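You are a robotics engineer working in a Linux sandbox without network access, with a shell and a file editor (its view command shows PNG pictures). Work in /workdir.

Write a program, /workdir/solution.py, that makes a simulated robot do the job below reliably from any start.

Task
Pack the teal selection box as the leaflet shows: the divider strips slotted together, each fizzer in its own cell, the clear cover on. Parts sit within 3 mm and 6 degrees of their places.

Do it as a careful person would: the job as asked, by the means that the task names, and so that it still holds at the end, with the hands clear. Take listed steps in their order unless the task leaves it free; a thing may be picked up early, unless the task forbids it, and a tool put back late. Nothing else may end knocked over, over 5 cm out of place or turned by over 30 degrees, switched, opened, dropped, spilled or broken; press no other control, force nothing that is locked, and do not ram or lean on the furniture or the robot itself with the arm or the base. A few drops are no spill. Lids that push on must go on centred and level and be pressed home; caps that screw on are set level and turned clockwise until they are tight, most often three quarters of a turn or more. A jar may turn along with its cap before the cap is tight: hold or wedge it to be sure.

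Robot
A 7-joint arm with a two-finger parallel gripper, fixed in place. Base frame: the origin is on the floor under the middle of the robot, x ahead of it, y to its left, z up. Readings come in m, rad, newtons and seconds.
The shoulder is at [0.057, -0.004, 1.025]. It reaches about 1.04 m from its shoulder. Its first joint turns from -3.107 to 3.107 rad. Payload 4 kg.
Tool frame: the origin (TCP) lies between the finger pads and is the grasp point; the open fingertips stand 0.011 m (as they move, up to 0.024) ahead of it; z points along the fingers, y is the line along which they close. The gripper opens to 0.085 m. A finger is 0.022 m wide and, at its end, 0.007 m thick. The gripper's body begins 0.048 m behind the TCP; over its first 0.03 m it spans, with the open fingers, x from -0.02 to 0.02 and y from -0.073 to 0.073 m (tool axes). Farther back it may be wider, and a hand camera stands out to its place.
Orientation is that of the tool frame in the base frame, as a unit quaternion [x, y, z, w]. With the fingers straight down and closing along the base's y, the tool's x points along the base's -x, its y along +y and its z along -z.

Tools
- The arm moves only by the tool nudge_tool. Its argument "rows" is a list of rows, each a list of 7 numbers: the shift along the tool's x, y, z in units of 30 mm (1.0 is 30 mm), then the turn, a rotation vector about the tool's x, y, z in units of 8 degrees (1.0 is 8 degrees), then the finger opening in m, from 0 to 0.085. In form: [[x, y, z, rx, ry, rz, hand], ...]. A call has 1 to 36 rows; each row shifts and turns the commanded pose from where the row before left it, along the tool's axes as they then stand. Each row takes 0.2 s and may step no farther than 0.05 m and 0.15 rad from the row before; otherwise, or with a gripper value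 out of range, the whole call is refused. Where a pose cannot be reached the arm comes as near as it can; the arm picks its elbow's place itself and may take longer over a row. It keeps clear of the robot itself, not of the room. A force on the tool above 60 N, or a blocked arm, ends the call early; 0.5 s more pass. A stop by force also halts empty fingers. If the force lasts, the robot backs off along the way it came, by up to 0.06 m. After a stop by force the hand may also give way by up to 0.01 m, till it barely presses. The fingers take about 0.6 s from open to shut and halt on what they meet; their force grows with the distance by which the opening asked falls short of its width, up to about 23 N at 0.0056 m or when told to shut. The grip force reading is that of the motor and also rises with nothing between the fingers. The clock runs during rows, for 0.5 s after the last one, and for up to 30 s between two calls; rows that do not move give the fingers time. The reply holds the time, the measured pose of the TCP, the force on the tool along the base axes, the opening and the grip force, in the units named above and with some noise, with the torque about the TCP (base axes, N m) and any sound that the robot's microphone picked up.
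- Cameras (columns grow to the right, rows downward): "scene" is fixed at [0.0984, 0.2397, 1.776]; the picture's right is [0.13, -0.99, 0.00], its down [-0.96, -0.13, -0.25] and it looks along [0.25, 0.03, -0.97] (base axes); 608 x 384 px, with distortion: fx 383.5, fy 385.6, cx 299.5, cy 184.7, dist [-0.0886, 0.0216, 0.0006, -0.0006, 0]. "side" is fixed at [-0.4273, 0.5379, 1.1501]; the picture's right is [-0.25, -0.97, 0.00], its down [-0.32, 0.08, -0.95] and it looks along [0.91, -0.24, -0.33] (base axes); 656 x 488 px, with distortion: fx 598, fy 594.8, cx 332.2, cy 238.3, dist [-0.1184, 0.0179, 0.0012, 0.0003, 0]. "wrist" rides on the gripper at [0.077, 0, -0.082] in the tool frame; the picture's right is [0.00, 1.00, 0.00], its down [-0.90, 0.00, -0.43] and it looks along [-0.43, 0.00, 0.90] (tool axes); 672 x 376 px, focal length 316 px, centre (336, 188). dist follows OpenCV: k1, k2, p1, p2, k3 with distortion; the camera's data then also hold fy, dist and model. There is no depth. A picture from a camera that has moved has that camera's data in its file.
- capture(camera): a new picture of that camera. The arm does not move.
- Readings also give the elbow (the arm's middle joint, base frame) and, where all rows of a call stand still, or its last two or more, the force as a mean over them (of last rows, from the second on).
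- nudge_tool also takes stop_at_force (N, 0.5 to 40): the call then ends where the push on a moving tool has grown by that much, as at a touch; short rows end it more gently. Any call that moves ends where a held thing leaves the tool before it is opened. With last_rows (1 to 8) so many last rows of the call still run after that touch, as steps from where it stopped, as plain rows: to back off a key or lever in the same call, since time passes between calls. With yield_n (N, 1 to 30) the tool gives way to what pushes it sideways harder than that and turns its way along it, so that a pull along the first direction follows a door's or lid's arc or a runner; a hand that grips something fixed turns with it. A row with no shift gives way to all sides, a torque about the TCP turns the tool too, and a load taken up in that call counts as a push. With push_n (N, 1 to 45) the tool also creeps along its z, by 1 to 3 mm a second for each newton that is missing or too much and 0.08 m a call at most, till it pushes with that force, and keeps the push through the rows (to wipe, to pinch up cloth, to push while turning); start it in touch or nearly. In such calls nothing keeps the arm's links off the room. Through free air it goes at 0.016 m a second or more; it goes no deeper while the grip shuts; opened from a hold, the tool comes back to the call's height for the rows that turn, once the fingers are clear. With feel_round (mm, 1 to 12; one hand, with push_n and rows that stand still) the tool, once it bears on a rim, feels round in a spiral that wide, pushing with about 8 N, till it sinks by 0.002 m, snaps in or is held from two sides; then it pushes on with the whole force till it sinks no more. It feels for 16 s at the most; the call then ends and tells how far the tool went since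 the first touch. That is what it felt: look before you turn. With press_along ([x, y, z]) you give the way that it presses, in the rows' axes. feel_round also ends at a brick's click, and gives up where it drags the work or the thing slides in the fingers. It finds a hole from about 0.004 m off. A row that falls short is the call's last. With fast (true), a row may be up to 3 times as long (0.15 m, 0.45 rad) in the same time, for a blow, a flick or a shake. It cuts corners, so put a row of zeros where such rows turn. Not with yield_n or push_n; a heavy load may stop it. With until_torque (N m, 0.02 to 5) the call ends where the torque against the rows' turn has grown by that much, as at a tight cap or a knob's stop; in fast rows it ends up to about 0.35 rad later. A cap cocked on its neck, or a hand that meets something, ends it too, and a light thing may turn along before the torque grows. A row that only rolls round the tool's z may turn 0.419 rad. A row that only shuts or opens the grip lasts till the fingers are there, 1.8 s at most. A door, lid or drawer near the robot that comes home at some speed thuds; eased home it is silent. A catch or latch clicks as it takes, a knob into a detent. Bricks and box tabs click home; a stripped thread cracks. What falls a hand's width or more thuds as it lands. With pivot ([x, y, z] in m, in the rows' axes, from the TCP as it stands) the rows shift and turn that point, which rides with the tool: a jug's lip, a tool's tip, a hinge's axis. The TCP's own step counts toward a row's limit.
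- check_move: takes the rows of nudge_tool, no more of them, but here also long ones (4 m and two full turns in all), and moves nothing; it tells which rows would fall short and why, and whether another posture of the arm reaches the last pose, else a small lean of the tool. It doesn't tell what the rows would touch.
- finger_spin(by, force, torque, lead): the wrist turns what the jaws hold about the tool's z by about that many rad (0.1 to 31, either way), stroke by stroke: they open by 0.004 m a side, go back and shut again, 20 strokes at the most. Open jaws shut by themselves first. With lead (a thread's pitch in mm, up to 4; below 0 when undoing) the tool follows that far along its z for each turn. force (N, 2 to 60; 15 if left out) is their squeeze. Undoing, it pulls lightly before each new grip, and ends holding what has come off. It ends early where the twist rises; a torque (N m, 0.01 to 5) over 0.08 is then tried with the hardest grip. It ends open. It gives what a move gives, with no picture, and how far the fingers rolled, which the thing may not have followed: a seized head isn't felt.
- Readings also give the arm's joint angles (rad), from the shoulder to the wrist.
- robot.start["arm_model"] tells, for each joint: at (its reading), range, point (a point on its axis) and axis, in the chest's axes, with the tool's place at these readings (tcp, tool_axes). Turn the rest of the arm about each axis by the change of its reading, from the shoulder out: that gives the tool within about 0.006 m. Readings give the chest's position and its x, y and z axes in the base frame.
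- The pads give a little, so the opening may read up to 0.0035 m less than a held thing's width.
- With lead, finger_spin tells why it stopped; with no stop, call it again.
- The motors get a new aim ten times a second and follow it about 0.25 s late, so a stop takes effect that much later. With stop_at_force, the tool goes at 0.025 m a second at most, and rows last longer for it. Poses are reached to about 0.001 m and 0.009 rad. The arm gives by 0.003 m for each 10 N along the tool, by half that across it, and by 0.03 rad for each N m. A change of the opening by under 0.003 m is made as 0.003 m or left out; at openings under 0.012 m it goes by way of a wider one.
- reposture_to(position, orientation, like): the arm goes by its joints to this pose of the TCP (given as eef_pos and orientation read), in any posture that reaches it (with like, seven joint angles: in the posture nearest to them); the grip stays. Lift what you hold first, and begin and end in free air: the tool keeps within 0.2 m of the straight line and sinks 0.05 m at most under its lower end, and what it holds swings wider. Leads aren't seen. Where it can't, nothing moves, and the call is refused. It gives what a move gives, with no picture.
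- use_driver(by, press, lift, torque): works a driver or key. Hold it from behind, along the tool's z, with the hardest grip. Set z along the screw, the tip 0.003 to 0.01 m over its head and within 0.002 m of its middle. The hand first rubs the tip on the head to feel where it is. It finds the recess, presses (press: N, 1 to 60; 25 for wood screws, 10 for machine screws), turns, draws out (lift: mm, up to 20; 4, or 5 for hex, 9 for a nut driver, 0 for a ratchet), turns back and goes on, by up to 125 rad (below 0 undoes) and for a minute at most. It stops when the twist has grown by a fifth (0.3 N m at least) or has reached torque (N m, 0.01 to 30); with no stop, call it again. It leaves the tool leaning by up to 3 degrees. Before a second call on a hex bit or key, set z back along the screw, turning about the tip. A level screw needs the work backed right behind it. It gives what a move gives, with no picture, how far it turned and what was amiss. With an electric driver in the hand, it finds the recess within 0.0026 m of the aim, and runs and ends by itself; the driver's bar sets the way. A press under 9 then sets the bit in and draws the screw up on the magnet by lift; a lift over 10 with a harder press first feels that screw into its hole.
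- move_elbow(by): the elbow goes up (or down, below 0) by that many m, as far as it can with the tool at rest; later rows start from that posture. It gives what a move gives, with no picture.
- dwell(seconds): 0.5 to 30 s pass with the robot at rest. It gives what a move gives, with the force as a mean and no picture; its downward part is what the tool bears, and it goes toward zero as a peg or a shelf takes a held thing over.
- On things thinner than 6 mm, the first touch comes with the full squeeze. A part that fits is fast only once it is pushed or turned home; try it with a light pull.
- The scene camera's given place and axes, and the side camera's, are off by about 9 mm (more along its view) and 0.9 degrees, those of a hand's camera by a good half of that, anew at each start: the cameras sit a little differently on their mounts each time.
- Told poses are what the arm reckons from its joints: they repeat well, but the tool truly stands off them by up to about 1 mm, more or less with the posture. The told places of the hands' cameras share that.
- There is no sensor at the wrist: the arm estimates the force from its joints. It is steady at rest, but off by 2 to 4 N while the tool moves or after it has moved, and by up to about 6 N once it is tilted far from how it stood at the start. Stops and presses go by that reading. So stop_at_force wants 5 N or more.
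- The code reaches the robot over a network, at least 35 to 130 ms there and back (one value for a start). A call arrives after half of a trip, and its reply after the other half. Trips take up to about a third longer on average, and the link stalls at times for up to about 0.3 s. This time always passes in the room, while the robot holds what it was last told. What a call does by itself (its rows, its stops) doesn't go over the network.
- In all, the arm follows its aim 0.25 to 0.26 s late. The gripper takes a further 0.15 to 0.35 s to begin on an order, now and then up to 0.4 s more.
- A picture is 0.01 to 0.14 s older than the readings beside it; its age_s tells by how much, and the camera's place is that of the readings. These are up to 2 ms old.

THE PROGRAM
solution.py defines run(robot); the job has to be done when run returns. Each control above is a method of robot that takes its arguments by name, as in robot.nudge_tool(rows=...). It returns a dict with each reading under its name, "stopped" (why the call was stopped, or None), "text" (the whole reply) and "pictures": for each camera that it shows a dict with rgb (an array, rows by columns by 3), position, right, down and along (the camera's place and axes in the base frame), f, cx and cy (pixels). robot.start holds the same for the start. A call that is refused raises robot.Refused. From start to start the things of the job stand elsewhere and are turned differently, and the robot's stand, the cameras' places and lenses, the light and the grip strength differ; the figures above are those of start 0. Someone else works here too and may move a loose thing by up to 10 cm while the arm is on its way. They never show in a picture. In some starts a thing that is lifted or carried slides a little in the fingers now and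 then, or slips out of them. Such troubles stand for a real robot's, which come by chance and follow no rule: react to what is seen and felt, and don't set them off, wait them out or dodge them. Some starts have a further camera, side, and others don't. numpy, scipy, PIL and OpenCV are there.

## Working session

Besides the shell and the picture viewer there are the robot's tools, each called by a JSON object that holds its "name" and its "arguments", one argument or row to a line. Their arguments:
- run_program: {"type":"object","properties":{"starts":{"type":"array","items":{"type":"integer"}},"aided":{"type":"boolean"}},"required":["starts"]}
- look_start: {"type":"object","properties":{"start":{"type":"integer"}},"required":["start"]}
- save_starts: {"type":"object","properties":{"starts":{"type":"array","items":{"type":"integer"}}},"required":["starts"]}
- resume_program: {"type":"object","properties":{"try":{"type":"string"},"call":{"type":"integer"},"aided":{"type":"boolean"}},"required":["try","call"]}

Start 0 reads:
time_s: 0.0
eef_pos: [0.4582, 0.0382, 1.053]
orientation: [-0.001, 1.0, 0.0, 0.0]
ft_force: [0.0, 0.0, 0.0]
moment: [0.0, 0.0, 0.0]
grip_width: 0.0852
finger_force: 0.1
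joint angles: [-0.661, 0.414, -1.1, 1.553, 0.372, 1.403, 2.676]
elbow: [0.1841, -0.1078, 1.4121]
chest position: [-0.0, 0.0, 1.0248]
chest axes: [[1.0, 0.0004, 0.0], [-0.0004, 1.0, 0.0], [0.0, 0.0, 1.0]]
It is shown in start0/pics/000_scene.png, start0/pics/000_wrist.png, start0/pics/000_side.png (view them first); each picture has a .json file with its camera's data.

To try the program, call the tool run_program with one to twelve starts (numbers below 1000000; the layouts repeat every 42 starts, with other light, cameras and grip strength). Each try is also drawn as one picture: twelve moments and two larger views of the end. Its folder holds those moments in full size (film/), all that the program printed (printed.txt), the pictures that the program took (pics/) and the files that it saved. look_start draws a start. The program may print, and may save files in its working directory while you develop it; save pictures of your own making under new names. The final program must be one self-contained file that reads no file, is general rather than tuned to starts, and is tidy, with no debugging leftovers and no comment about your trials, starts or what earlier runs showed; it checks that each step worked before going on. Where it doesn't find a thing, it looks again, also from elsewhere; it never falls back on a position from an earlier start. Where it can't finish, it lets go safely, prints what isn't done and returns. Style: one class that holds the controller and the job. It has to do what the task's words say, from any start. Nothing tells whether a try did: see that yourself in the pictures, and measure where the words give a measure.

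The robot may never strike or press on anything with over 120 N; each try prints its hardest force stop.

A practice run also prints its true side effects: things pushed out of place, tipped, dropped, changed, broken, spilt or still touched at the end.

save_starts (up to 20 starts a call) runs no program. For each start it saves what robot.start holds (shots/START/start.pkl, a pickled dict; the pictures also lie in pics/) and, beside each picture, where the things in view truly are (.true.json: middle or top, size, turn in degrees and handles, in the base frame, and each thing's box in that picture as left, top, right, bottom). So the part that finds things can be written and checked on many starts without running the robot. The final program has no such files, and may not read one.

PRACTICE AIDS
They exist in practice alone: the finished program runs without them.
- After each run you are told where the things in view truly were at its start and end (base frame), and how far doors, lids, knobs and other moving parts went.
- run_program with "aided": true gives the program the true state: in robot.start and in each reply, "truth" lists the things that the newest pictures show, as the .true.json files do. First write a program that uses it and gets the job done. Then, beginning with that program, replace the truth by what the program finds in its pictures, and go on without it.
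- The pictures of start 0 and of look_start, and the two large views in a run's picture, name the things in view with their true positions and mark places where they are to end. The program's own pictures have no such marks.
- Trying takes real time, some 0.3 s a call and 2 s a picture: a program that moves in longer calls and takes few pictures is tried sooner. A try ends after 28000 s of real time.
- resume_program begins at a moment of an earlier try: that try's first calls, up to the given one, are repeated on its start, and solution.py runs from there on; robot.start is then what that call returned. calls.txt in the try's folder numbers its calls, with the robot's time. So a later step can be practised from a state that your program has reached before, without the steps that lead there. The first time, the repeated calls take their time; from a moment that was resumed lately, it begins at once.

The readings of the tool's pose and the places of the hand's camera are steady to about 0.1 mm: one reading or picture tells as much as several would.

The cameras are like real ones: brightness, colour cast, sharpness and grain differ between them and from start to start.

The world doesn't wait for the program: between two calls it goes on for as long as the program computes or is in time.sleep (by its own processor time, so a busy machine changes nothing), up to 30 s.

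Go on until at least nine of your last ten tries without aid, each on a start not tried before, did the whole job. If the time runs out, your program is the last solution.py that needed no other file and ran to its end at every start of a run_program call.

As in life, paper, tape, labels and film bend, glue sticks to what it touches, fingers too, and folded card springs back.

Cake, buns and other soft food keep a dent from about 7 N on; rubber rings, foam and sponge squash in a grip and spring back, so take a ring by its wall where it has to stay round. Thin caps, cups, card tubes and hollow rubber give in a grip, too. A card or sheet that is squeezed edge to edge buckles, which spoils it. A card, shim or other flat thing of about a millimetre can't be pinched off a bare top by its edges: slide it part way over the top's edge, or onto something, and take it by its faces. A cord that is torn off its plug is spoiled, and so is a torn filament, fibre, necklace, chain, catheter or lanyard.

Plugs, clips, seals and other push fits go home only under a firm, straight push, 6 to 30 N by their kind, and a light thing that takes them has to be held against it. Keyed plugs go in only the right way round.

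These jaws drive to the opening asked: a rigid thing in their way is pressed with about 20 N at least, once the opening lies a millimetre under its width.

```bash
cd /workdir; ls -laR . | head -50; for f in start0/pics/*.json; do echo $f; cat $f; echo; done; nproc; free -g; python3 -c "import cv2, scipy, numpy, sys; print(cv2.__version__, scipy.__version__, numpy.__version__, sys.version)"
```

```text
.:
total 16
drwxr-xr-x  4 agent agent 4096 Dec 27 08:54 .
drwxr-xr-x 22 root  root  4096 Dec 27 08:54 ..
drwxr-xr-x  2 agent agent 4096 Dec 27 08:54 pics
drwxr-xr-x  3 agent agent 4096 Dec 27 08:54 start0

./pics:
total 8
drwxr-xr-x 2 agent agent 4096 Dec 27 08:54 .
drwxr-xr-x 4 agent agent 4096 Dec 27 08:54 ..

./start0:
total 12
drwxr-xr-x 3 agent agent 4096 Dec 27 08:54 .
drwxr-xr-x 4 agent agent 4096 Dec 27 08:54 ..
drwxr-xr-x 2 agent agent 4096 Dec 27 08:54 pics

./start0/pics:
total 1240
drwxr-xr-x 2 agent agent   4096 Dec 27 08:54 .
drwxr-xr-x 3 agent agent   4096 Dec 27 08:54 ..
-rw-r--r-- 1 agent agent    275 Jan  1  1970 000_scene.json
-rw-r--r-- 1 agent agent 392235 Jan  1  1970 000_scene.png
-rw-r--r-- 1 agent agent    273 Jan  1  1970 000_side.json
-rw-r--r-- 1 agent agent 491536 Jan  1  1970 000_side.png
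-rw-r--r-- 1 agent agent    192 Jan  1  1970 000_wrist.json
-rw-r--r-- 1 agent agent 356719 Jan  1  1970 000_wrist.png
start0/pics/000_scene.json
{"position": [0.0984, 0.2397, 1.776], "right": [0.132, -0.9912, 0.0], "down": [-0.9594, -0.1278, -0.2515], "along": [0.2493, 0.0332, -0.9679], "f": 383.5, "cx": 299.5, "cy": 184.7, "fy": 385.6, "dist": [-0.0886, 0.0216, 0.0006, -0.0006, 0], "model": "radial", "age_s": 0.042}
start0/pics/000_side.json
{"position": [-0.4273, 0.5379, 1.1501], "right": [-0.254, -0.9672, 0.0], "down": [-0.3161, 0.083, -0.9451], "along": [0.9141, -0.24, -0.3268], "f": 598.0, "cx": 332.2, "cy": 238.3, "fy": 594.8, "dist": [-0.1184, 0.0179, 0.0012, 0.0003, 0], "model": "radial", "age_s": 0.05}
start0/pics/000_wrist.json
{"position": [0.3808, 0.0387, 1.1346], "right": [-0.0013, 1.0, 0.0016], "down": [0.903, 0.0006, 0.4297], "along": [0.4297, 0.002, -0.903], "f": 315.6, "cx": 336.0, "cy": 188.0, "age_s": 0.037}
2
               total        used        free      shared  buff/cache   available
Mem:               3           0           3           0           0           3
Swap:              0           0           0
4.12.0 1.16.1 2.3.5 3.13.15 (main, Aug  5 2026, 12:25:43) [GCC 15.3.0]
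```

View /workdir/start0/pics/000_scene.png

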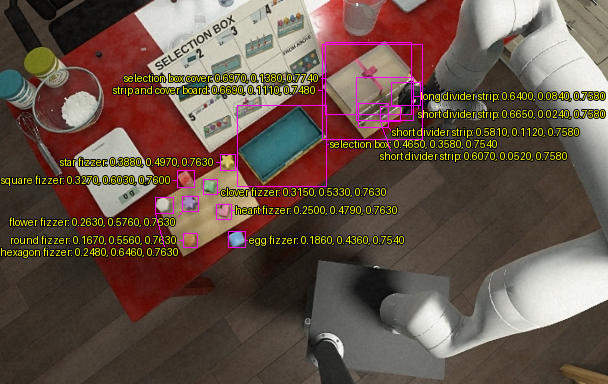

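View /workdir/start0/pics/000_wrist.png

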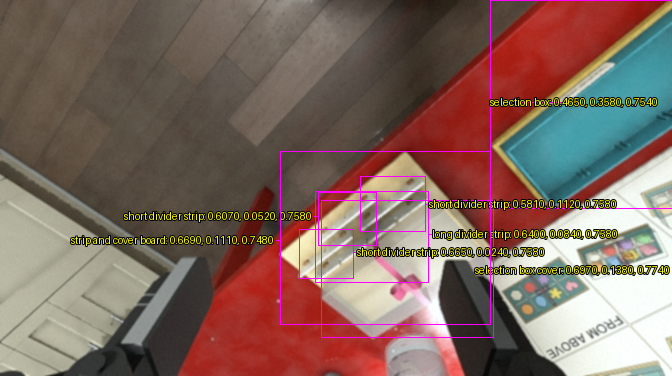

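View /workdir/start0/pics/000_side.png

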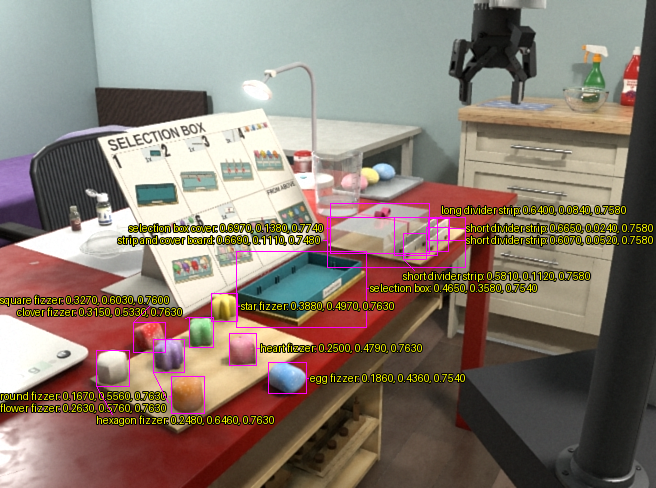

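{"name": "save_starts", "arguments": {
  "starts": [0,1,2,3,4,5,6,7,8,9,10,11,12,13,14,15,16,17,18,19]
}}

```text
shots/0: start.pkl, pics/000_scene.true.json, pics/000_wrist.true.json, pics/000_side.true.json
shots/1: start.pkl, pics/000_scene.true.json, pics/000_wrist.true.json, pics/000_side.true.json
shots/2: start.pkl, pics/000_scene.true.json, pics/000_wrist.true.json, pics/000_side.true.json
shots/3: start.pkl, pics/000_scene.true.json, pics/000_wrist.true.json, pics/000_side.true.json
shots/4: start.pkl, pics/000_scene.true.json, pics/000_wrist.true.json, pics/000_side.true.json
shots/5: start.pkl, pics/000_scene.true.json, pics/000_wrist.true.json, pics/000_side.true.json
shots/6: start.pkl, pics/000_scene.true.json, pics/000_wrist.true.json, pics/000_side.true.json
shots/7: start.pkl, pics/000_scene.true.json, pics/000_wrist.true.json, pics/000_side.true.json
shots/8: start.pkl, pics/000_scene.true.json, pics/000_wrist.true.json, pics/000_side.true.json
shots/9: start.pkl, pics/000_scene.true.json, pics/000_wrist.true.json, pics/000_side.true.json
shots/10: start.pkl, pics/000_scene.true.json, pics/000_wrist.true.json, pics/000_side.true.json
shots/11: start.pkl, pics/000_scene.true.json, pics/000_wrist.true.json, pics/000_side.true.json
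shots/12: start.pkl, pics/000_scene.true.json, pics/000_wrist.true.json, pics/000_side.true.json
shots/13: start.pkl, pics/000_scene.true.json, pics/000_wrist.true.json, pics/000_side.true.json
shots/14: start.pkl, pics/000_scene.true.json, pics/000_wrist.true.json, pics/000_side.true.json
shots/15: start.pkl, pics/000_scene.true.json, pics/000_wrist.true.json, pics/000_side.true.json
shots/16: start.pkl, pics/000_scene.true.json, pics/000_wrist.true.json, pics/000_side.true.json
shots/17: start.pkl, pics/000_scene.true.json, pics/000_wrist.true.json, pics/000_side.true.json
shots/18: start.pkl, pics/000_scene.true.json, pics/000_wrist.true.json, pics/000_side.true.json
shots/19: start.pkl, pics/000_scene.true.json, pics/000_wrist.true.json, pics/000_side.true.json
```

{"name": "look_start", "arguments": {
  "start": 1
}}

```text
time_s: 0.0
eef_pos: [0.3548, 0.3601, 0.9808]
orientation: [0.0, 1.0, 0.0, 0.0]
ft_force: [0.0, 0.0, 0.0]
moment: [0.0, 0.0, 0.0]
grip_width: 0.0851
finger_force: 0.1
joint angles: [0.803, 0.431, -0.119, 1.525, 0.052, 1.189, 2.211]
elbow: [0.1861, 0.122, 1.4069]
chest position: [0.0, 0.0, 1.0249]
chest axes: [[1.0, 0.0, 0.0], [0.0, 1.0, 0.0], [0.0, 0.0, 1.0]]
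pictures: runs/002_start1/pics/000_scene.png, runs/002_start1/pics/000_wrist.png, runs/002_start1/pics/000_side.png
```

```bash
cd /workdir; ls -R shots/0 runs; cat shots/0/pics/000_scene.true.json; echo; python3 -c "
import pickle
d=pickle.load(open('shots/0/start.pkl','rb'))
for k,v in d.items():
    if k=='pictures':
        for c,p in v.items():
            print(c,{a:(b if a!='rgb' else b.shape) for a,b in p.items()})
    else: print(k,v)
"
```

```text
runs:
002_start1

runs/002_start1:
pics

runs/002_start1/pics:
000_scene.json
000_scene.png
000_side.json
000_side.png
000_wrist.json
000_wrist.png

shots/0:
pics
start.pkl

shots/0/pics:
000_scene.json
000_scene.png
000_scene.true.json
000_side.json
000_side.png
000_side.true.json
000_wrist.json
000_wrist.png
000_wrist.true.json
{"time_s": 0.0, "things": [{"name": "selection box", "centre": [0.465, 0.358, 0.754], "size": [0.224, 0.122, 0.028], "yaw": -44.0, "tilt": 0, "foot_top_z": [0.74, 0.768], "box": [237, 105, 326, 186]}, {"name": "long divider strip", "centre": [0.64, 0.084, 0.758], "size": [0.206, 0.003, 0.022], "yaw": -46.0, "tilt": 0, "foot_top_z": [0.747, 0.769], "box": [356, 77, 413, 120]}, {"name": "selection box cover", "centre": [0.697, 0.138, 0.774], "size": [0.22, 0.118, 0.053], "yaw": -46.0, "tilt": 0, "foot_top_z": [0.747, 0.8], "box": [325, 42, 411, 114]}, {"name": "short divider strip", "centre": [0.581, 0.112, 0.758], "size": [0.104, 0.003, 0.022], "yaw": -46.0, "tilt": 0, "foot_top_z": [0.747, 0.769], "box": [358, 103, 388, 127]}, {"name": "short divider strip", "centre": [0.665, 0.024, 0.758], "size": [0.104, 0.003, 0.022], "yaw": -46.0, "tilt": 0, "foot_top_z": [0.747, 0.769], "box": [391, 82, 420, 105]}, {"name": "short divider strip", "centre": [0.607, 0.052, 0.758], "size": [0.104, 0.003,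 0.022], "yaw": -46.0, "tilt": 0, "foot_top_z": [0.747, 0.769], "box": [380, 106, 400, 121]}, {"name": "heart fizzer", "centre": [0.25, 0.479, 0.763], "size": [0.037, 0.033, 0.032], "yaw": -51.0, "tilt": 0, "foot_top_z": [0.747, 0.779], "box": [216, 204, 231, 219]}, {"name": "star fizzer", "centre": [0.388, 0.497, 0.763], "size": [0.038, 0.037, 0.032], "yaw": 32.0, "tilt": 0, "foot_top_z": [0.747, 0.779], "box": [220, 154, 235, 170]}, {"name": "egg fizzer", "centre": [0.186, 0.436, 0.754], "size": [0.031, 0.038, 0.032], "yaw": 125.0, "tilt": 90, "foot_top_z": [0.734, 0.774], "box": [228, 231, 245, 247]}, {"name": "round fizzer", "centre": [0.167, 0.556, 0.763], "size": [0.035, 0.035, 0.032], "yaw": -99.0, "tilt": 0, "foot_top_z": [0.747, 0.779], "box": [183, 233, 197, 247]}, {"name": "clover fizzer", "centre": [0.315, 0.533, 0.763], "size": [0.038, 0.038, 0.032], "yaw": -51.0, "tilt": 0, "foot_top_z": [0.747, 0.779], "box": [203, 179, 217, 194]}, {"name": "flower fizzer", "centre": [0.263, 0.576, 0.763], "size": [0.033, 0.037, 0.032], "yaw": 74.0, "tilt": 0, "foot_top_z": [0.747, 0.779], "box": [182, 196, 198, 211]}, {"name": "square fizzer", "centre": [0.327, 0.603, 0.76], "size": [0.031, 0.031, 0.032], "yaw": -49.0, "tilt": 22, "foot_top_z": [0.739, 0.781], "box": [177, 170, 194, 187]}, {"name": "hexagon fizzer", "centre": [0.248, 0.646, 0.763], "size": [0.034, 0.039, 0.032], "yaw": 147.0, "tilt": 0, "foot_top_z": [0.747, 0.779], "box": [155, 197, 173, 213]}, {"name": "strip and cover board", "centre": [0.669, 0.111, 0.748], "size": [0.24, 0.204, 0.016], "yaw": -46.0, "tilt": 0, "foot_top_z": [0.74, 0.755], "box": [322, 44, 422, 139]}]}
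stopped None
text time_s: 0.0
eef_pos: [0.4582, 0.0382, 1.053]
orientation: [-0.001, 1.0, 0.0, 0.0]
ft_force: [0.0, 0.0, 0.0]
moment: [0.0, 0.0, 0.0]
grip_width: 0.0852
finger_force: 0.1
joint angles: [-0.661, 0.414, -1.1, 1.553, 0.372, 1.403, 2.676]
elbow: [0.1841, -0.1078, 1.4121]
chest position: [-0.0, 0.0, 1.0248]
chest axes: [[1.0, 0.0004, 0.0], [-0.0004, 1.0, 0.0], [0.0, 0.0, 1.0]]
time_s 0.0
eef_pos [0.4582, 0.0382, 1.053]
orientation [-0.001, 1.0, 0.0, 0.0]
ft_force [0.0, 0.0, 0.0]
moment [0.0, 0.0, 0.0]
grip_width 0.0852
finger_force 0.1
joint angles [-0.661, 0.414, -1.1, 1.553, 0.372, 1.403, 2.676]
elbow [0.1841, -0.1078, 1.4121]
chest position [-0.0, 0.0, 1.0248]
chest axes [[1.0, 0.0004, 0.0], [-0.0004, 1.0, 0.0], [0.0, 0.0, 1.0]]
scene {'position': array([0.0984, 0.2397, 1.776 ]), 'right': array([ 0.132 , -0.9912,  0.    ]), 'down': array([-0.9594, -0.1278, -0.2515]), 'along': array([ 0.2493,  0.0332, -0.9679]), 'f': 383.5, 'cx': 299.5, 'cy': 184.7, 'fy': 385.6, 'dist': array([-0.0886,  0.0216,  0.0006, -0.0006,  0.    ]), 'model': 'radial', 'age_s': 0.042, 'rgb': (384, 608, 3)}
wrist {'position': array([0.3808, 0.0387, 1.1346]), 'right': array([-0.0013,  1.    ,  0.0016]), 'down': array([9.030e-01, 6.000e-04, 4.297e-01]), 'along': array([ 0.4297,  0.002 , -0.903 ]), 'f': 315.6, 'cx': 336.0, 'cy': 188.0, 'age_s': 0.037, 'rgb': (376, 672, 3)}
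side {'position': array([-0.4273,  0.5379,  1.1501]), 'right': array([-0.254 , -0.9672,  0.    ]), 'down': array([-0.3161,  0.083 , -0.9451]), 'along': array([ 0.9141, -0.24  , -0.3268]), 'f': 598.0, 'cx': 332.2, 'cy': 238.3, 'fy': 594.8, 'dist': array([-0.1184,  0.0179,  0.0012,  0.0003,  0.    ]), 'model': 'radial', 'age_s': 0.05, 'rgb': (488, 656, 3)}
arm_model {'at': [-0.66061, 0.41364, -1.09991, 1.55317, 0.37141, 1.40394, 2.67489], 'range': [[-3.05433, 3.05433], [-2.19911, 2.19911], [-3.05433, 3.05433], [0.03491, 2.53073], [-3.05433, 3.05433], [-2.04204, 2.04204], [-3.05433, 3.05433]], 'point': [[0.06, 0.0, -0.1284], [0.0567, -0.0042, 0.0], [0.1195, -0.0612, 0.1926], [0.184, -0.1076, 0.3876], [0.3651, -0.0095, 0.3552], [0.4583, 0.0377, 0.3376], [0.4582, 0.0379, 0.1702]], 'axis': [[0.0, 0.0, 1.0], [0.6137, 0.7896, 0.0], [-0.3173, 0.2467, -0.9157], [-0.366, 0.8589, 0.3582], [-0.8803, -0.4443, 0.1661], [-0.4505, 0.8928, 0.0004], [0.0002, -0.0003, 1.0]], 'slides': [False, False, False, False, False, False, False], 'tcp': [0.4582, 0.038, 0.0281], 'tool_axes': [[-1.0, -0.0006, 0.0002], [-0.0006, 1.0, 0.0003], [-0.0002, 0.0003, -1.0]]}
```

View /workdir/runs/002_start1/pics/000_scene.png

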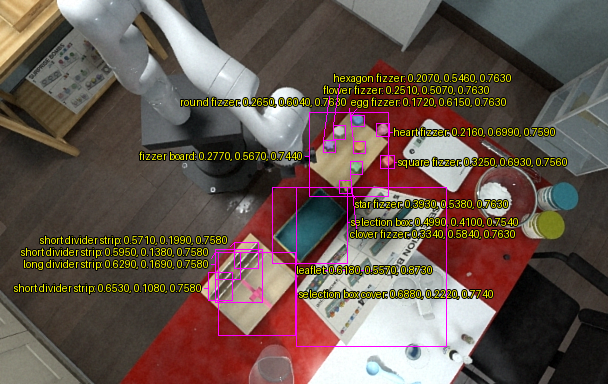

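View /workdir/runs/002_start1/pics/000_wrist.png

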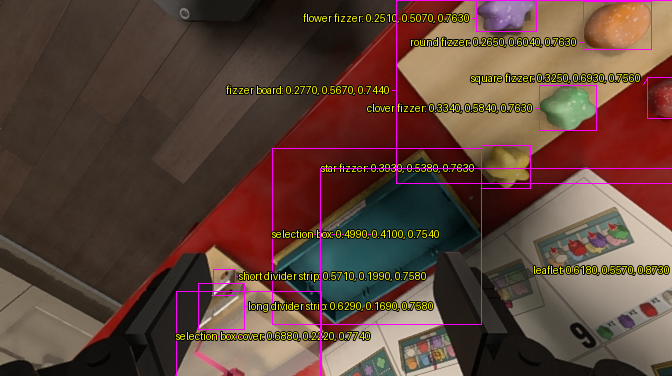

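{"name": "save_starts", "arguments": {
  "starts": [20,21,22,23,24,25,26,27,28,29,30,31,32,33,34,35,36,37,38,39]
}}

```text
shots/20: start.pkl, pics/000_scene.true.json, pics/000_wrist.true.json, pics/000_side.true.json
shots/21: start.pkl, pics/000_scene.true.json, pics/000_wrist.true.json, pics/000_side.true.json
shots/22: start.pkl, pics/000_scene.true.json, pics/000_wrist.true.json, pics/000_side.true.json
shots/23: start.pkl, pics/000_scene.true.json, pics/000_wrist.true.json, pics/000_side.true.json
shots/24: start.pkl, pics/000_scene.true.json, pics/000_wrist.true.json, pics/000_side.true.json
shots/25: start.pkl, pics/000_scene.true.json, pics/000_wrist.true.json, pics/000_side.true.json
shots/26: start.pkl, pics/000_scene.true.json, pics/000_wrist.true.json, pics/000_side.true.json
shots/27: start.pkl, pics/000_scene.true.json, pics/000_wrist.true.json, pics/000_side.true.json
shots/28: start.pkl, pics/000_scene.true.json, pics/000_wrist.true.json, pics/000_side.true.json
shots/29: start.pkl, pics/000_scene.true.json, pics/000_wrist.true.json, pics/000_side.true.json
shots/30: start.pkl, pics/000_scene.true.json, pics/000_wrist.true.json, pics/000_side.true.json
shots/31: start.pkl, pics/000_scene.true.json, pics/000_wrist.true.json, pics/000_side.true.json
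shots/32: start.pkl, pics/000_scene.true.json, pics/000_wrist.true.json, pics/000_side.true.json
shots/33: start.pkl, pics/000_scene.true.json, pics/000_wrist.true.json, pics/000_side.true.json
shots/34: start.pkl, pics/000_scene.true.json, pics/000_wrist.true.json, pics/000_side.true.json
shots/35: start.pkl, pics/000_scene.true.json, pics/000_wrist.true.json, pics/000_side.true.json
shots/36: start.pkl, pics/000_scene.true.json, pics/000_wrist.true.json, pics/000_side.true.json
shots/37: start.pkl, pics/000_scene.true.json, pics/000_wrist.true.json, pics/000_side.true.json
shots/38: start.pkl, pics/000_scene.true.json, pics/000_wrist.true.json, pics/000_side.true.json
shots/39: start.pkl, pics/000_scene.true.json, pics/000_wrist.true.json, pics/000_side.true.json
```

{"name": "save_starts", "arguments": {
  "starts": [40,41,42,43,44,84]
}}

```text
shots/40: start.pkl, pics/000_scene.true.json, pics/000_wrist.true.json, pics/000_side.true.json
shots/41: start.pkl, pics/000_scene.true.json, pics/000_wrist.true.json, pics/000_side.true.json
shots/42: start.pkl, pics/000_scene.true.json, pics/000_wrist.true.json, pics/000_side.true.json
shots/43: start.pkl, pics/000_scene.true.json, pics/000_wrist.true.json, pics/000_side.true.json
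shots/44: start.pkl, pics/000_scene.true.json, pics/000_wrist.true.json, pics/000_side.true.json
shots/84: start.pkl, pics/000_scene.true.json, pics/000_wrist.true.json, pics/000_side.true.json
```

```bash
cd /workdir; mkdir -p dev; cat > dev/mont.py <<'E'
import pickle,sys,cv2,numpy as np
def mont(ims,cols,w=None):
    h=max(i.shape[0] for i in ims); w=max(i.shape[1] for i in ims)
    rows=(len(ims)+cols-1)//cols
    M=np.zeros((rows*h,cols*w,3),np.uint8)
    for k,i in enumerate(ims):
        M[k//cols*h:k//cols*h+i.shape[0],k%cols*w:k%cols*w+i.shape[1]]=i
    return M
if __name__=='__main__':
    cam=sys.argv[1]; ims=[]
    for s in sys.argv[2:]:
        d=pickle.load(open(f'shots/{s}/start.pkl','rb'))
        if cam not in d['pictures']: continue
        im=d['pictures'][cam]['rgb'][:,:,::-1].copy()
        cv2.putText(im,s,(5,20),0,0.7,(0,255,255),2)
        ims.append(im)
    cv2.imwrite('dev/m.png',mont(ims,3))
E
python3 dev/mont.py scene 0 1 2 3 4 5 6 7 8 9 10 11
```

```text
(no output)
```

View /workdir/dev/m.png

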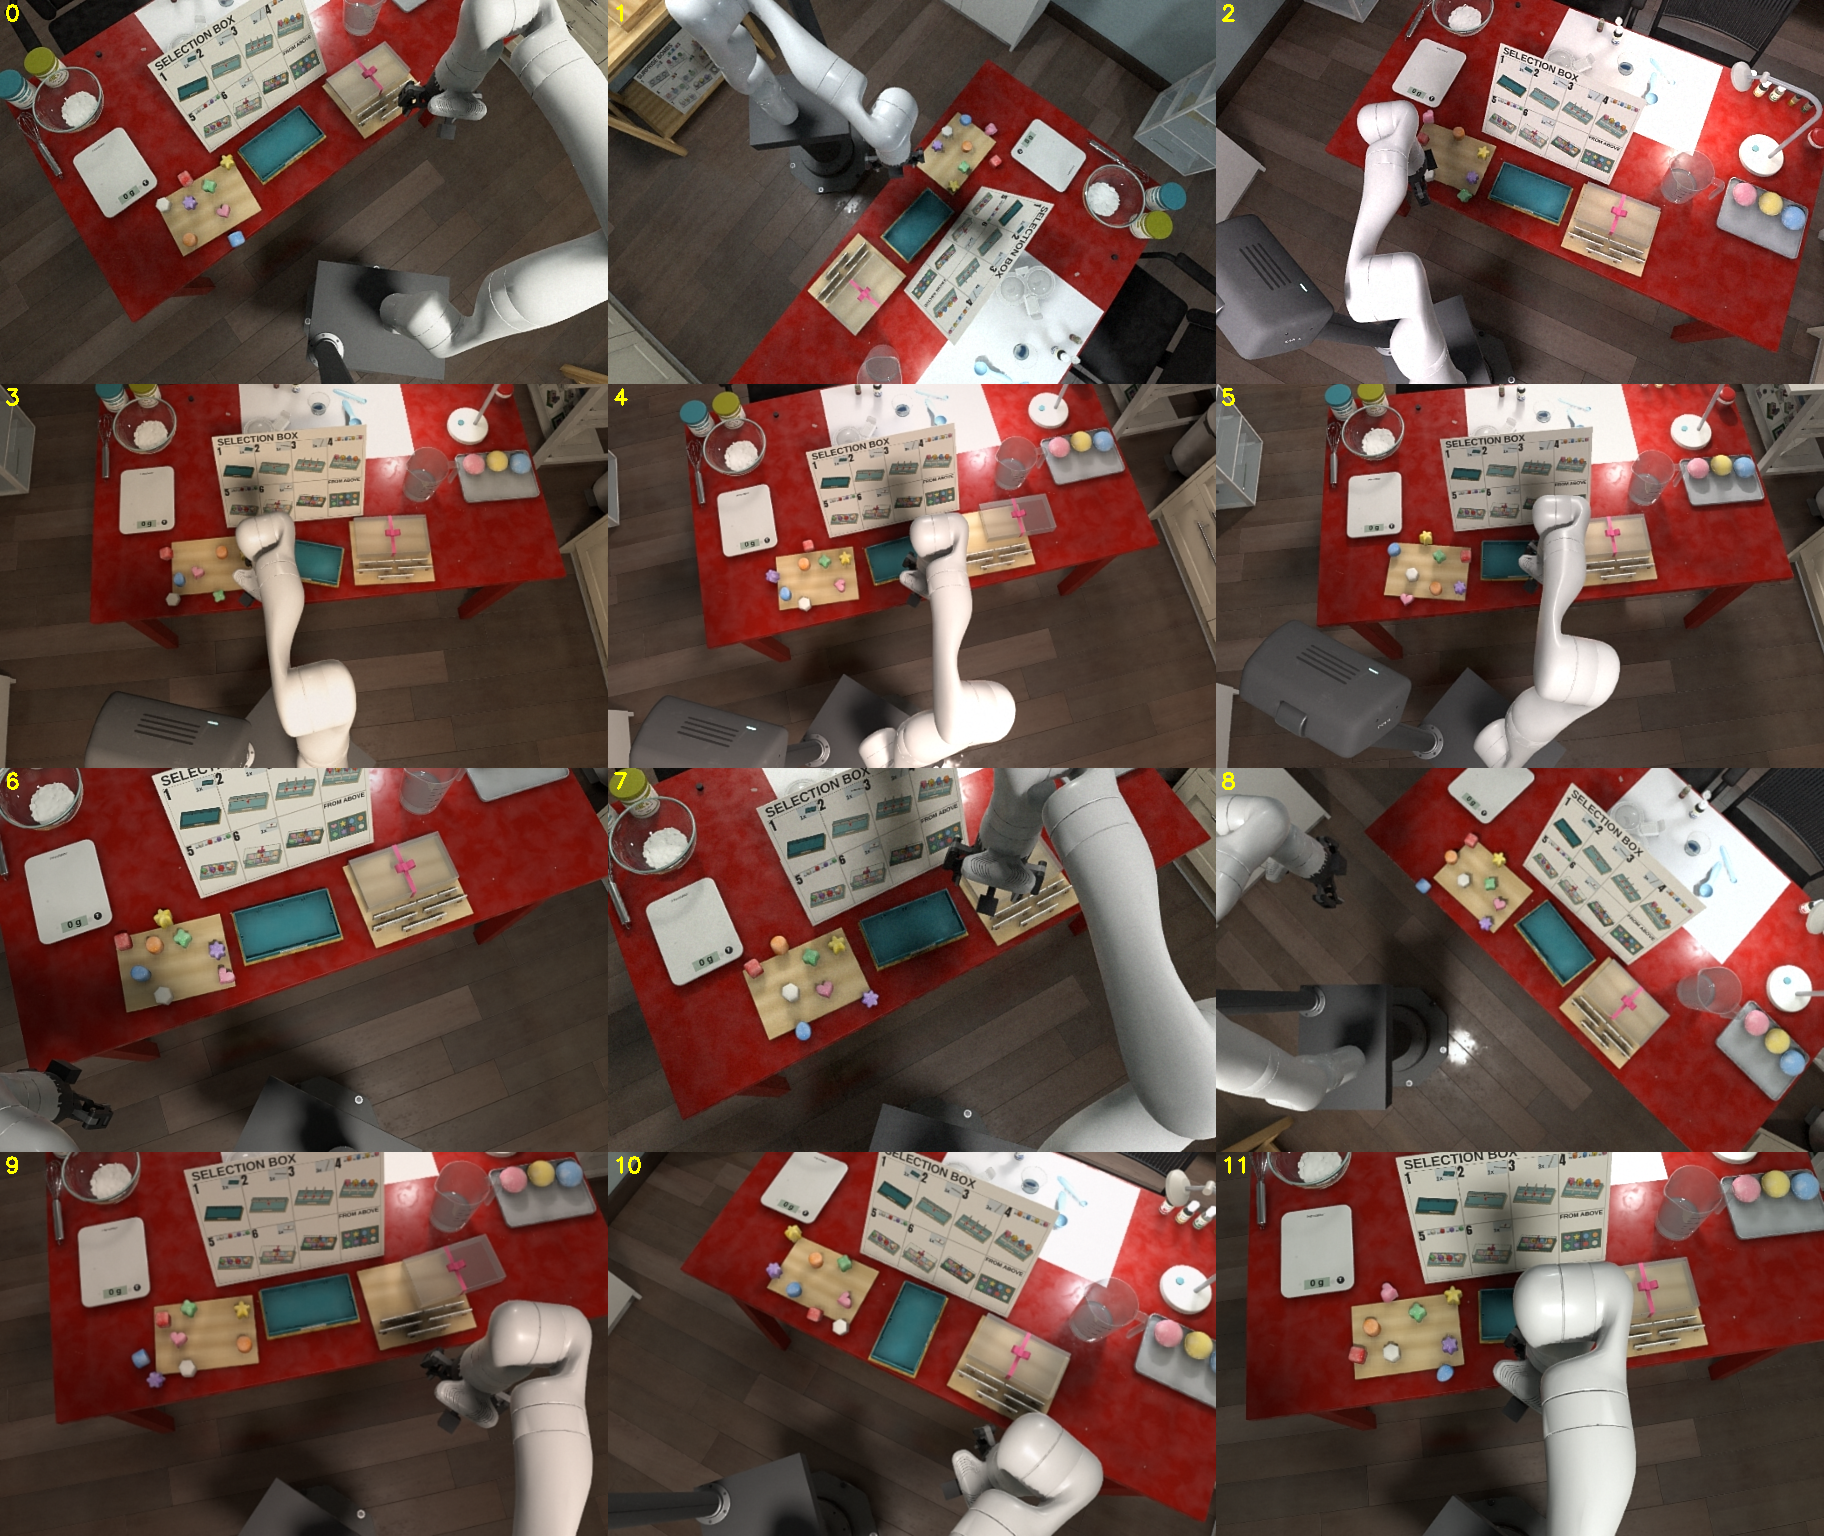

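```bash
cd /workdir; cat > dev/truth.py <<'E'
import json,glob,pickle
def truth(s):
    T={}
    for c in ('scene','side','wrist'):
        try: d=json.load(open(f'/workdir/shots/{s}/pics/000_{c}.true.json'))
        except FileNotFoundError: continue
        for t in d['things']:
            T.setdefault((t['name'],tuple(t['centre'])),t)
    return list(T.values())
if __name__=='__main__':
    for s in list(range(45))+[84]:
        T=truth(s); d=pickle.load(open(f'/workdir/shots/{s}/start.pkl','rb'))
        o=f'{s:2d} '
        for n in ('selection box','selection box cover','strip and cover board','leaflet','fizzer board'):
            for t in T:
                if t['name']==n: o+=f"{n[-5:]} {t['centre']} {t['yaw']:.0f}/{t['tilt']} | "
        print(o, 'tilt:',[(t['name'][:3],t['tilt']) for t in T if 'fizzer' in t['name'] and t['tilt']>0])
E
python3 dev/truth.py; python3 dev/mont.py scene 12 13 14 15 16 17 18 19 20 21 22 23
```

```text
 0 n box [0.465, 0.358, 0.754] -44/0 | cover [0.697, 0.138, 0.774] -46/0 | board [0.669, 0.111, 0.748] -46/0 |  tilt: [('egg', 90), ('squ', 22)]
 1 n box [0.499, 0.41, 0.754] -50/0 | cover [0.688, 0.222, 0.774] -48/0 | aflet [0.618, 0.557, 0.873] -45/0 | board [0.277, 0.567, 0.744] -47/0 |  tilt: [('hea', 22)]
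 2 n box [0.447, 0.421, 0.754] -43/0 | cover [0.655, 0.268, 0.774] -42/0 | board [0.259, 0.615, 0.744] -42/0 |  tilt: [('hea', 19), ('clo', 21)]
 3 n box [0.478, 0.374, 0.754] -61/0 | cover [0.701, 0.219, 0.774] -48/0 | aflet [0.63, 0.546, 0.873] -45/0 | board [0.295, 0.581, 0.744] -45/0 |  tilt: [('clo', 19), ('squ', 20), ('hex', 17)]
 4 n box [0.553, 0.252, 0.754] -42/0 | cover [0.845, 0.019, 0.772] 133/3 | board [0.741, 0.055, 0.748] -47/0 | aflet [0.701, 0.405, 0.873] -45/0 |  tilt: [('flo', 23)]
 5 n box [0.498, 0.306, 0.754] -51/0 | cover [0.729, 0.132, 0.774] -45/0 | board [0.701, 0.105, 0.748] -45/0 | aflet [0.666, 0.44, 0.873] -45/0 |  tilt: [('hea', 17), ('sta', 16)]
 6 n box [0.465, 0.323, 0.754] -49/0 | cover [0.69, 0.142, 0.774] -44/0 | board [0.286, 0.51, 0.744] -50/0 |  tilt: [('sta', 16)]
 7 n box [0.545, 0.264, 0.754] -51/0 | cover [0.747, 0.083, 0.774] -45/0 | board [0.719, 0.055, 0.748] -45/0 | aflet [0.701, 0.405, 0.873] -45/0 |  tilt: [('egg', 15), ('rou', 16), ('flo', 19)]
 8 n box [0.642, 0.326, 0.754] -53/0 | cover [0.834, 0.153, 0.774] -46/0 | board [0.439, 0.499, 0.744] -44/0 |  tilt: [('egg', 90)]
 9 n box [0.53, 0.375, 0.754] -45/0 | cover [0.794, 0.132, 0.774] 142/0 | board [0.69, 0.171, 0.748] -43/0 |  tilt: [('egg', 90), ('flo', 17)]
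10 n box [0.498, 0.419, 0.754] 48/0 | cover [0.721, 0.263, 0.774] -47/0 | board [0.693, 0.236, 0.748] -47/0 |  tilt: [('sta', 17), ('squ', 21), ('hex', 17)]
11 n box [0.568, 0.322, 0.754] -50/0 | cover [0.766, 0.145, 0.774] -44/0 |  tilt: [('hea', 15), ('egg', 17)]
12 n box [0.523, 0.409, 0.754] -38/0 | cover [0.745, 0.243, 0.774] -47/0 | board [0.337, 0.613, 0.744] -41/0 |  tilt: [('egg', 19), ('rou', 17), ('squ', 15)]
13 n box [0.485, 0.329, 0.754] -41/0 | cover [0.802, 0.133, 0.772] 134/3 | board [0.691, 0.176, 0.748] -47/0 |  tilt: [('squ', 20), ('hex', 19)]
14 n box [0.444, 0.363, 0.754] -46/0 | cover [0.66, 0.195, 0.774] -45/0 | board [0.24, 0.54, 0.744] -41/0 |  tilt: [('rou', 19)]
15 n box [0.564, 0.249, 0.754] -54/0 | cover [0.766, 0.075, 0.774] -43/0 | board [0.74, 0.046, 0.748] -43/0 |  tilt: [('egg', 18)]
16 n box [0.458, 0.288, 0.754] -56/0 | cover [0.657, 0.117, 0.774] -45/0 | board [0.629, 0.089, 0.748] -45/0 |  tilt: []
17 n box [0.602, 0.362, 0.754] -48/0 | cover [0.79, 0.194, 0.774] -44/0 | board [0.401, 0.538, 0.744] -46/0 |  tilt: [('egg', 12), ('flo', 17), ('squ', 19)]
18 n box [0.51, 0.435, 0.754] -37/0 | cover [0.713, 0.273, 0.774] -46/0 | board [0.314, 0.622, 0.744] -45/0 |  tilt: []
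19 n box [0.437, 0.312, 0.754] -52/0 | cover [0.661, 0.104, 0.774] -44/0 | board [0.246, 0.488, 0.744] -42/0 |  tilt: [('hea', 19), ('egg', 11)]
20 n box [0.486, 0.407, 0.754] -53/0 | cover [0.694, 0.238, 0.774] -45/0 | board [0.296, 0.581, 0.744] -45/0 |  tilt: [('hea', 18), ('sta', 14), ('egg', 90), ('squ', 18)]
21 n box [0.439, 0.421, 0.754] -39/0 | cover [0.682, 0.236, 0.774] -44/0 | board [0.26, 0.617, 0.744] -45/0 |  tilt: [('egg', 14), ('rou', 16), ('squ', 19)]
22 n box [0.601, 0.375, 0.754] -45/0 | cover [0.802, 0.184, 0.774] -49/0 | aflet [0.736, 0.511, 0.873] -45/0 | board [0.401, 0.546, 0.744] -45/0 |  tilt: [('flo', 15), ('squ', 90)]
23 n box [0.636, 0.339, 0.754] -45/0 | cover [0.825, 0.156, 0.774] -43/0 | aflet [0.769, 0.471, 0.873] -44/0 | board [0.441, 0.506, 0.744] -43/0 |  tilt: [('hea', 20), ('egg', 16), ('clo', 16), ('flo', 15), ('hex', 15)]
24 n box [0.511, 0.299, 0.754] 153/0 | cover [0.73, 0.113, 0.774] -41/0 | aflet [0.666, 0.44, 0.873] -45/0 | board [0.314, 0.476, 0.744] -45/0 |  tilt: [('egg', 20), ('clo', 20), ('flo', 18)]
25 n box [0.534, 0.451, 0.754] -47/0 | cover [0.729, 0.274, 0.774] -45/0 | board [0.701, 0.246, 0.748] -45/0 | aflet [0.666, 0.581, 0.873] -45/0 |  tilt: [('hea', 17), ('squ', 90)]
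26 n box [0.494, 0.446, 0.754] -45/0 | cover [0.696, 0.297, 0.774] -44/0 |  tilt: [('egg', 19), ('rou', 16), ('squ', 21)]
27 n box [0.437, 0.414, 0.754] -46/0 | cover [0.622, 0.218, 0.774] -43/0 | aflet [0.56, 0.546, 0.873] -45/0 | board [0.224, 0.586, 0.744] -45/0 |  tilt: [('sta', 15)]
28 n box [0.566, 0.34, 0.754] -45/0 | cover [0.764, 0.168, 0.774] -45/0 |  tilt: [('clo', 16), ('hex', 14)]
29 n box [0.583, 0.407, 0.754] -42/0 | cover [0.763, 0.231, 0.774] -46/0 | board [0.366, 0.581, 0.744] -45/0 |  tilt: [('sta', 16), ('egg', 21), ('flo', 19), ('squ', 18)]
30 n box [0.547, 0.374, 0.754] -48/0 | cover [0.744, 0.182, 0.774] -46/0 | board [0.331, 0.546, 0.744] -45/0 |  tilt: [('sta', 19), ('egg', 18), ('rou', 23), ('hex', 16)]
31 n box [0.436, 0.346, 0.754] -44/0 | cover [0.623, 0.168, 0.774] -45/0 | board [0.229, 0.513, 0.744] -49/0 |  tilt: [('flo', 14), ('squ', 19)]
32 n box [0.505, 0.332, 0.754] -45/0 | cover [0.694, 0.168, 0.774] -45/0 | aflet [0.63, 0.475, 0.873] -45/0 | board [0.298, 0.515, 0.744] -40/0 |  tilt: [('hea', 22), ('egg', 15), ('rou', 16)]
33 n box [0.492, 0.339, 0.754] -42/0 | cover [0.675, 0.159, 0.774] -45/0 | board [0.299, 0.521, 0.744] -43/0 |  tilt: [('squ', 19)]
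34 n box [0.601, 0.375, 0.754] -45/0 | cover [0.787, 0.194, 0.774] -44/0 | board [0.386, 0.538, 0.744] -40/0 |  tilt: [('egg', 21), ('flo', 18)]
35 n box [0.409, 0.382, 0.754] 126/0 | cover [0.618, 0.219, 0.774] -43/0 | board [0.591, 0.191, 0.748] -43/0 | aflet [0.56, 0.546, 0.873] -45/0 |  tilt: [('rou', 17), ('flo', 16)]
36 n box [0.468, 0.301, 0.754] -40/0 | cover [0.653, 0.124, 0.774] -42/0 | board [0.26, 0.475, 0.744] -45/0 |  tilt: [('rou', 15), ('squ', 20)]
37 n box [0.566, 0.41, 0.754] -45/0 | cover [0.746, 0.227, 0.774] -46/0 | board [0.718, 0.2, 0.748] -46/0 |  tilt: [('egg', 15), ('flo', 17), ('hex', 15)]
38 n box [0.538, 0.297, 0.754] -44/0 | cover [0.724, 0.117, 0.774] -43/0 | board [0.331, 0.475, 0.744] -45/0 |  tilt: [('rou', 16), ('squ', 16), ('hex', 19)]
39 n box [0.49, 0.342, 0.754] -44/0 | cover [0.694, 0.168, 0.774] -45/0 | aflet [0.631, 0.475, 0.873] -45/0 | board [0.284, 0.503, 0.744] -40/0 |  tilt: [('egg', 21), ('flo', 17)]
40 n box [0.589, 0.35, 0.754] -34/0 | cover [0.809, 0.169, 0.774] -47/0 | aflet [0.736, 0.511, 0.873] -45/0 | board [0.396, 0.557, 0.744] -42/0 |  tilt: [('rou', 16), ('clo', 24)]
41 n box [0.477, 0.312, 0.754] -44/0 | cover [0.694, 0.168, 0.774] -45/0 | board [0.666, 0.14, 0.748] -45/0 |  tilt: [('rou', 16)]
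42 n box [0.465, 0.358, 0.754] -44/0 | cover [0.697, 0.138, 0.774] -46/0 | board [0.669, 0.111, 0.748] -46/0 | aflet [0.63, 0.475, 0.873] -45/0 |  tilt: [('egg', 90), ('squ', 22)]
43 n box [0.499, 0.41, 0.754] -50/0 | cover [0.688, 0.222, 0.774] -48/0 | board [0.659, 0.196, 0.748] -48/0 | aflet [0.618, 0.557, 0.873] -45/0 |  tilt: [('hea', 22)]
44 n box [0.447, 0.421, 0.754] -43/0 | cover [0.655, 0.269, 0.774] -42/0 | board [0.628, 0.24, 0.748] -42/0 | aflet [0.595, 0.581, 0.873] -45/0 |  tilt: [('hea', 19), ('clo', 21)]
84 n box [0.465, 0.358, 0.754] -44/0 | cover [0.697, 0.138, 0.774] -46/0 | aflet [0.63, 0.475, 0.873] -45/0 | board [0.263, 0.53, 0.744] -51/0 |  tilt: [('egg', 90), ('squ', 22)]
```

View /workdir/dev/m.png

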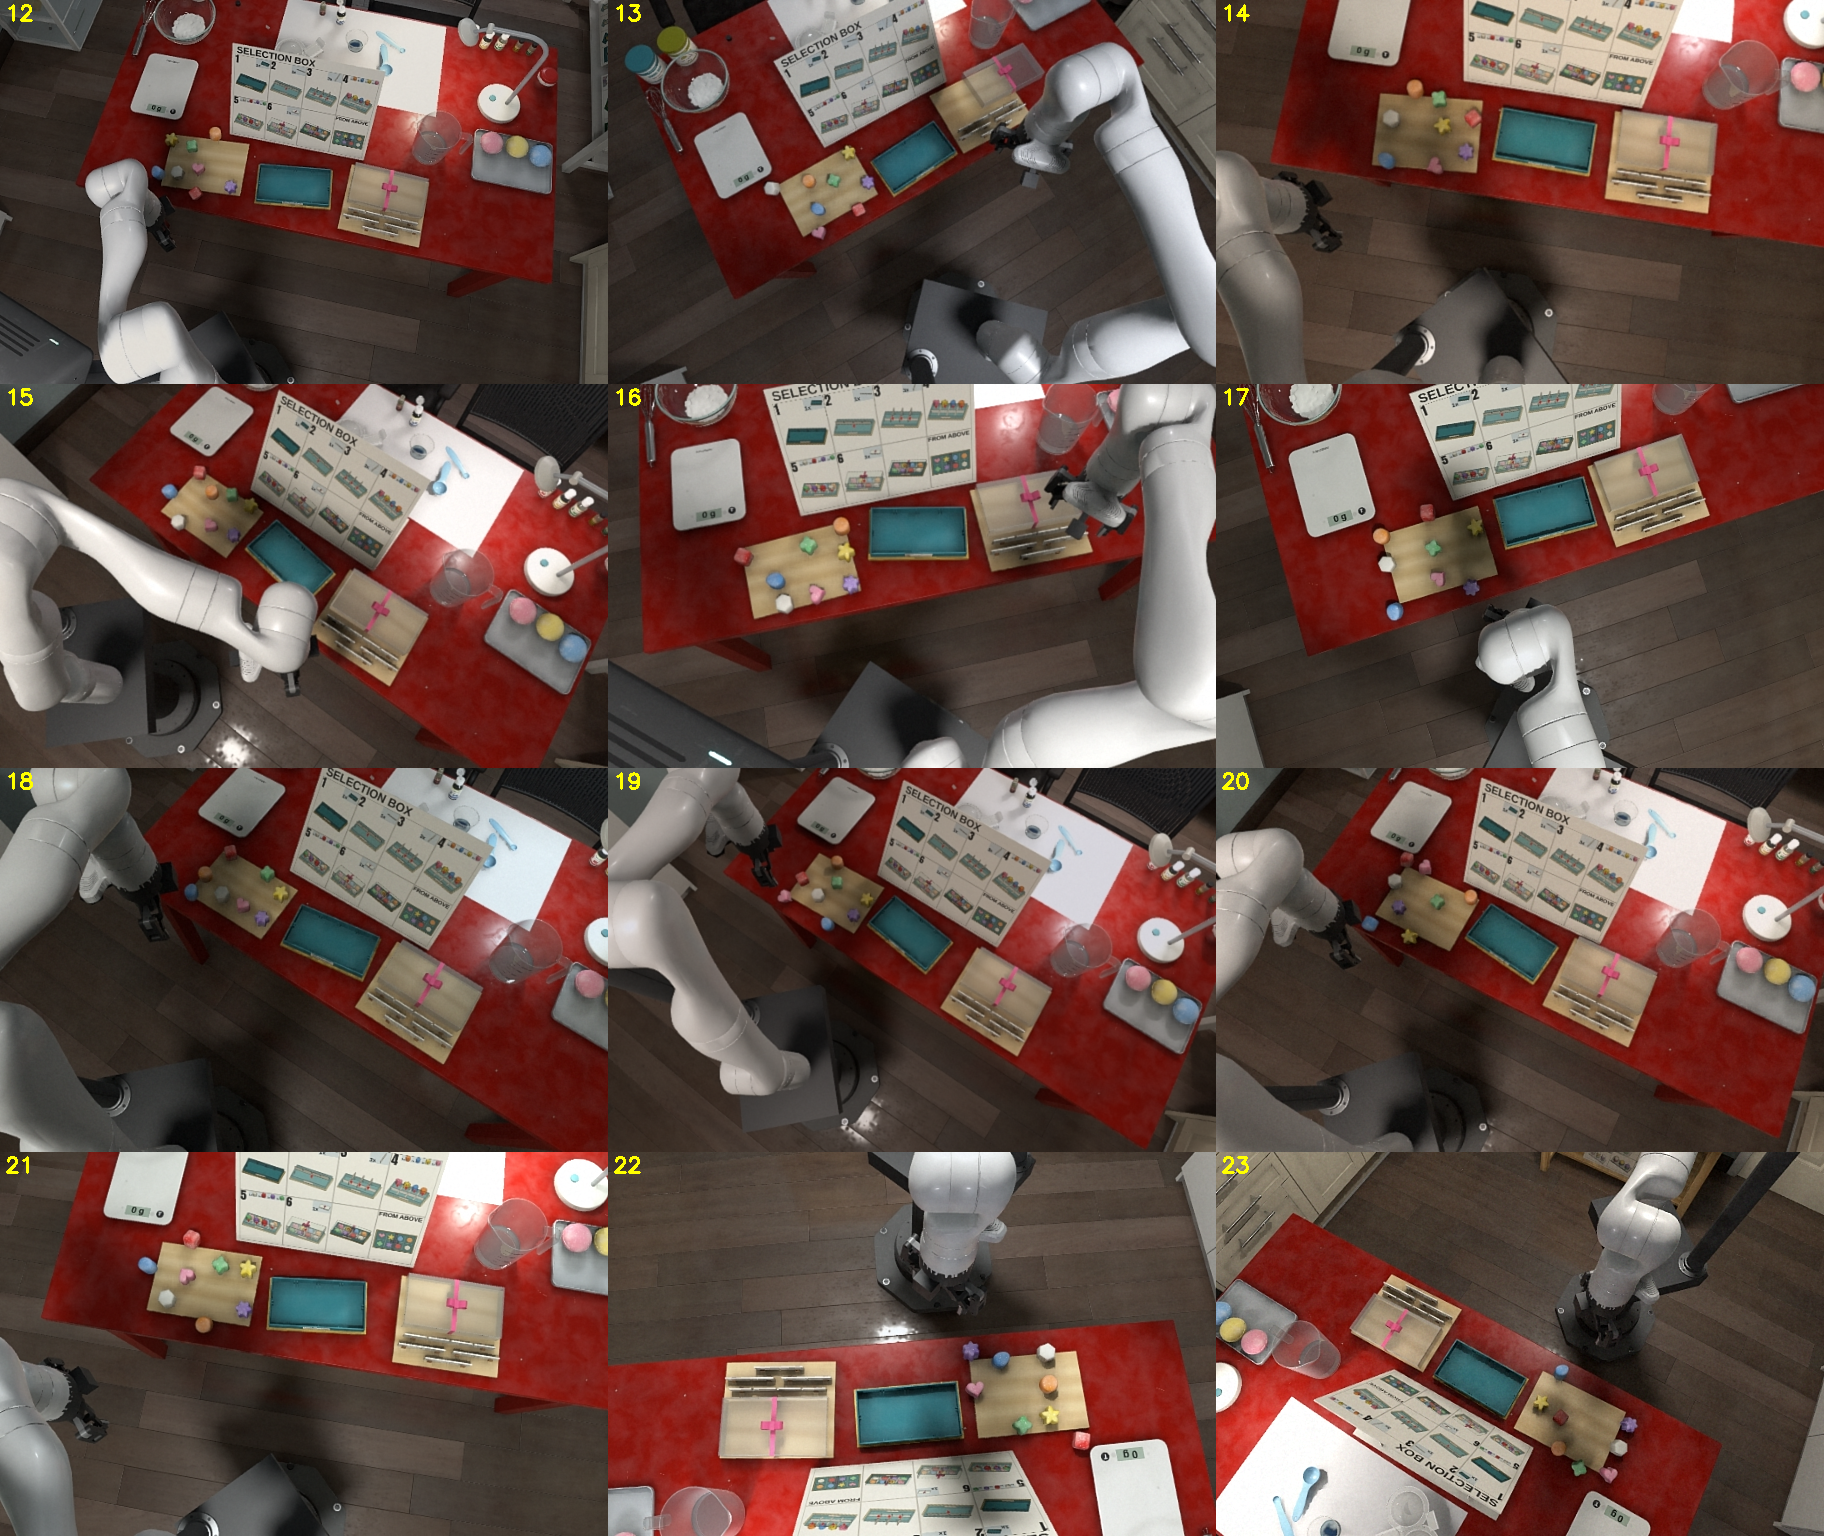

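```bash
cd /workdir; python3 - <<'E'
import sys; sys.path.insert(0,'dev')
from truth import truth
for s in (1,4,22):
    for t in truth(s):
        if t['name'] in('leaflet','fizzer board','strip and cover board','selection box cover'): print(s,t)
names=set()
for s in range(42):
    for t in truth(s): names.add((t['name'],tuple(t['size']),tuple(t.keys())))
for n in sorted(names): print(n)
E
python3 dev/mont.py wrist 3 4 5 7 11 13 15 16 17 
```

```text
1 {'name': 'selection box cover', 'centre': [0.688, 0.222, 0.774], 'size': [0.22, 0.118, 0.053], 'yaw': -48.0, 'tilt': 0, 'foot_top_z': [0.747, 0.8], 'box': [218, 252, 295, 335]}
1 {'name': 'fizzer board', 'centre': [0.277, 0.567, 0.744], 'size': [0.24, 0.168, 0.008], 'yaw': -47.0, 'tilt': 0, 'foot_top_z': [0.74, 0.747], 'box': [309, 112, 388, 196]}
1 {'name': 'leaflet', 'centre': [0.618, 0.557, 0.873], 'size': [0.42, 0.193, 0.265], 'yaw': -45.0, 'tilt': 0, 'foot_top_z': [0.74, 1.005], 'box': [296, 187, 446, 346]}
4 {'name': 'selection box cover', 'centre': [0.845, 0.019, 0.772], 'size': [0.22, 0.118, 0.053], 'yaw': 133.0, 'tilt': 3, 'foot_top_z': [0.74, 0.805], 'box': [369, 109, 448, 159]}
4 {'name': 'strip and cover board', 'centre': [0.741, 0.055, 0.748], 'size': [0.24, 0.204, 0.016], 'yaw': -47.0, 'tilt': 0, 'foot_top_z': [0.74, 0.755], 'box': [354, 120, 427, 193]}
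4 {'name': 'leaflet', 'centre': [0.701, 0.405, 0.873], 'size': [0.42, 0.193, 0.265], 'yaw': -45.0, 'tilt': 0, 'foot_top_z': [0.74, 1.005], 'box': [197, 38, 351, 154]}
22 {'name': 'selection box cover', 'centre': [0.802, 0.184, 0.774], 'size': [0.22, 0.118, 0.053], 'yaw': -49.0, 'tilt': 0, 'foot_top_z': [0.747, 0.8], 'box': [109, 244, 222, 305]}
22 {'name': 'fizzer board', 'centre': [0.401, 0.546, 0.744], 'size': [0.24, 0.168, 0.008], 'yaw': -45.0, 'tilt': 0, 'foot_top_z': [0.74, 0.747], 'box': [361, 199, 482, 286]}
22 {'name': 'leaflet', 'centre': [0.736, 0.511, 0.873], 'size': [0.42, 0.193, 0.265], 'yaw': -45.0, 'tilt': 0, 'foot_top_z': [0.74, 1.005], 'box': [181, 298, 455, 392]}Traceback (most recent call last):
  File "<stdin>", line 8, in <module>
KeyError: 'size'
```

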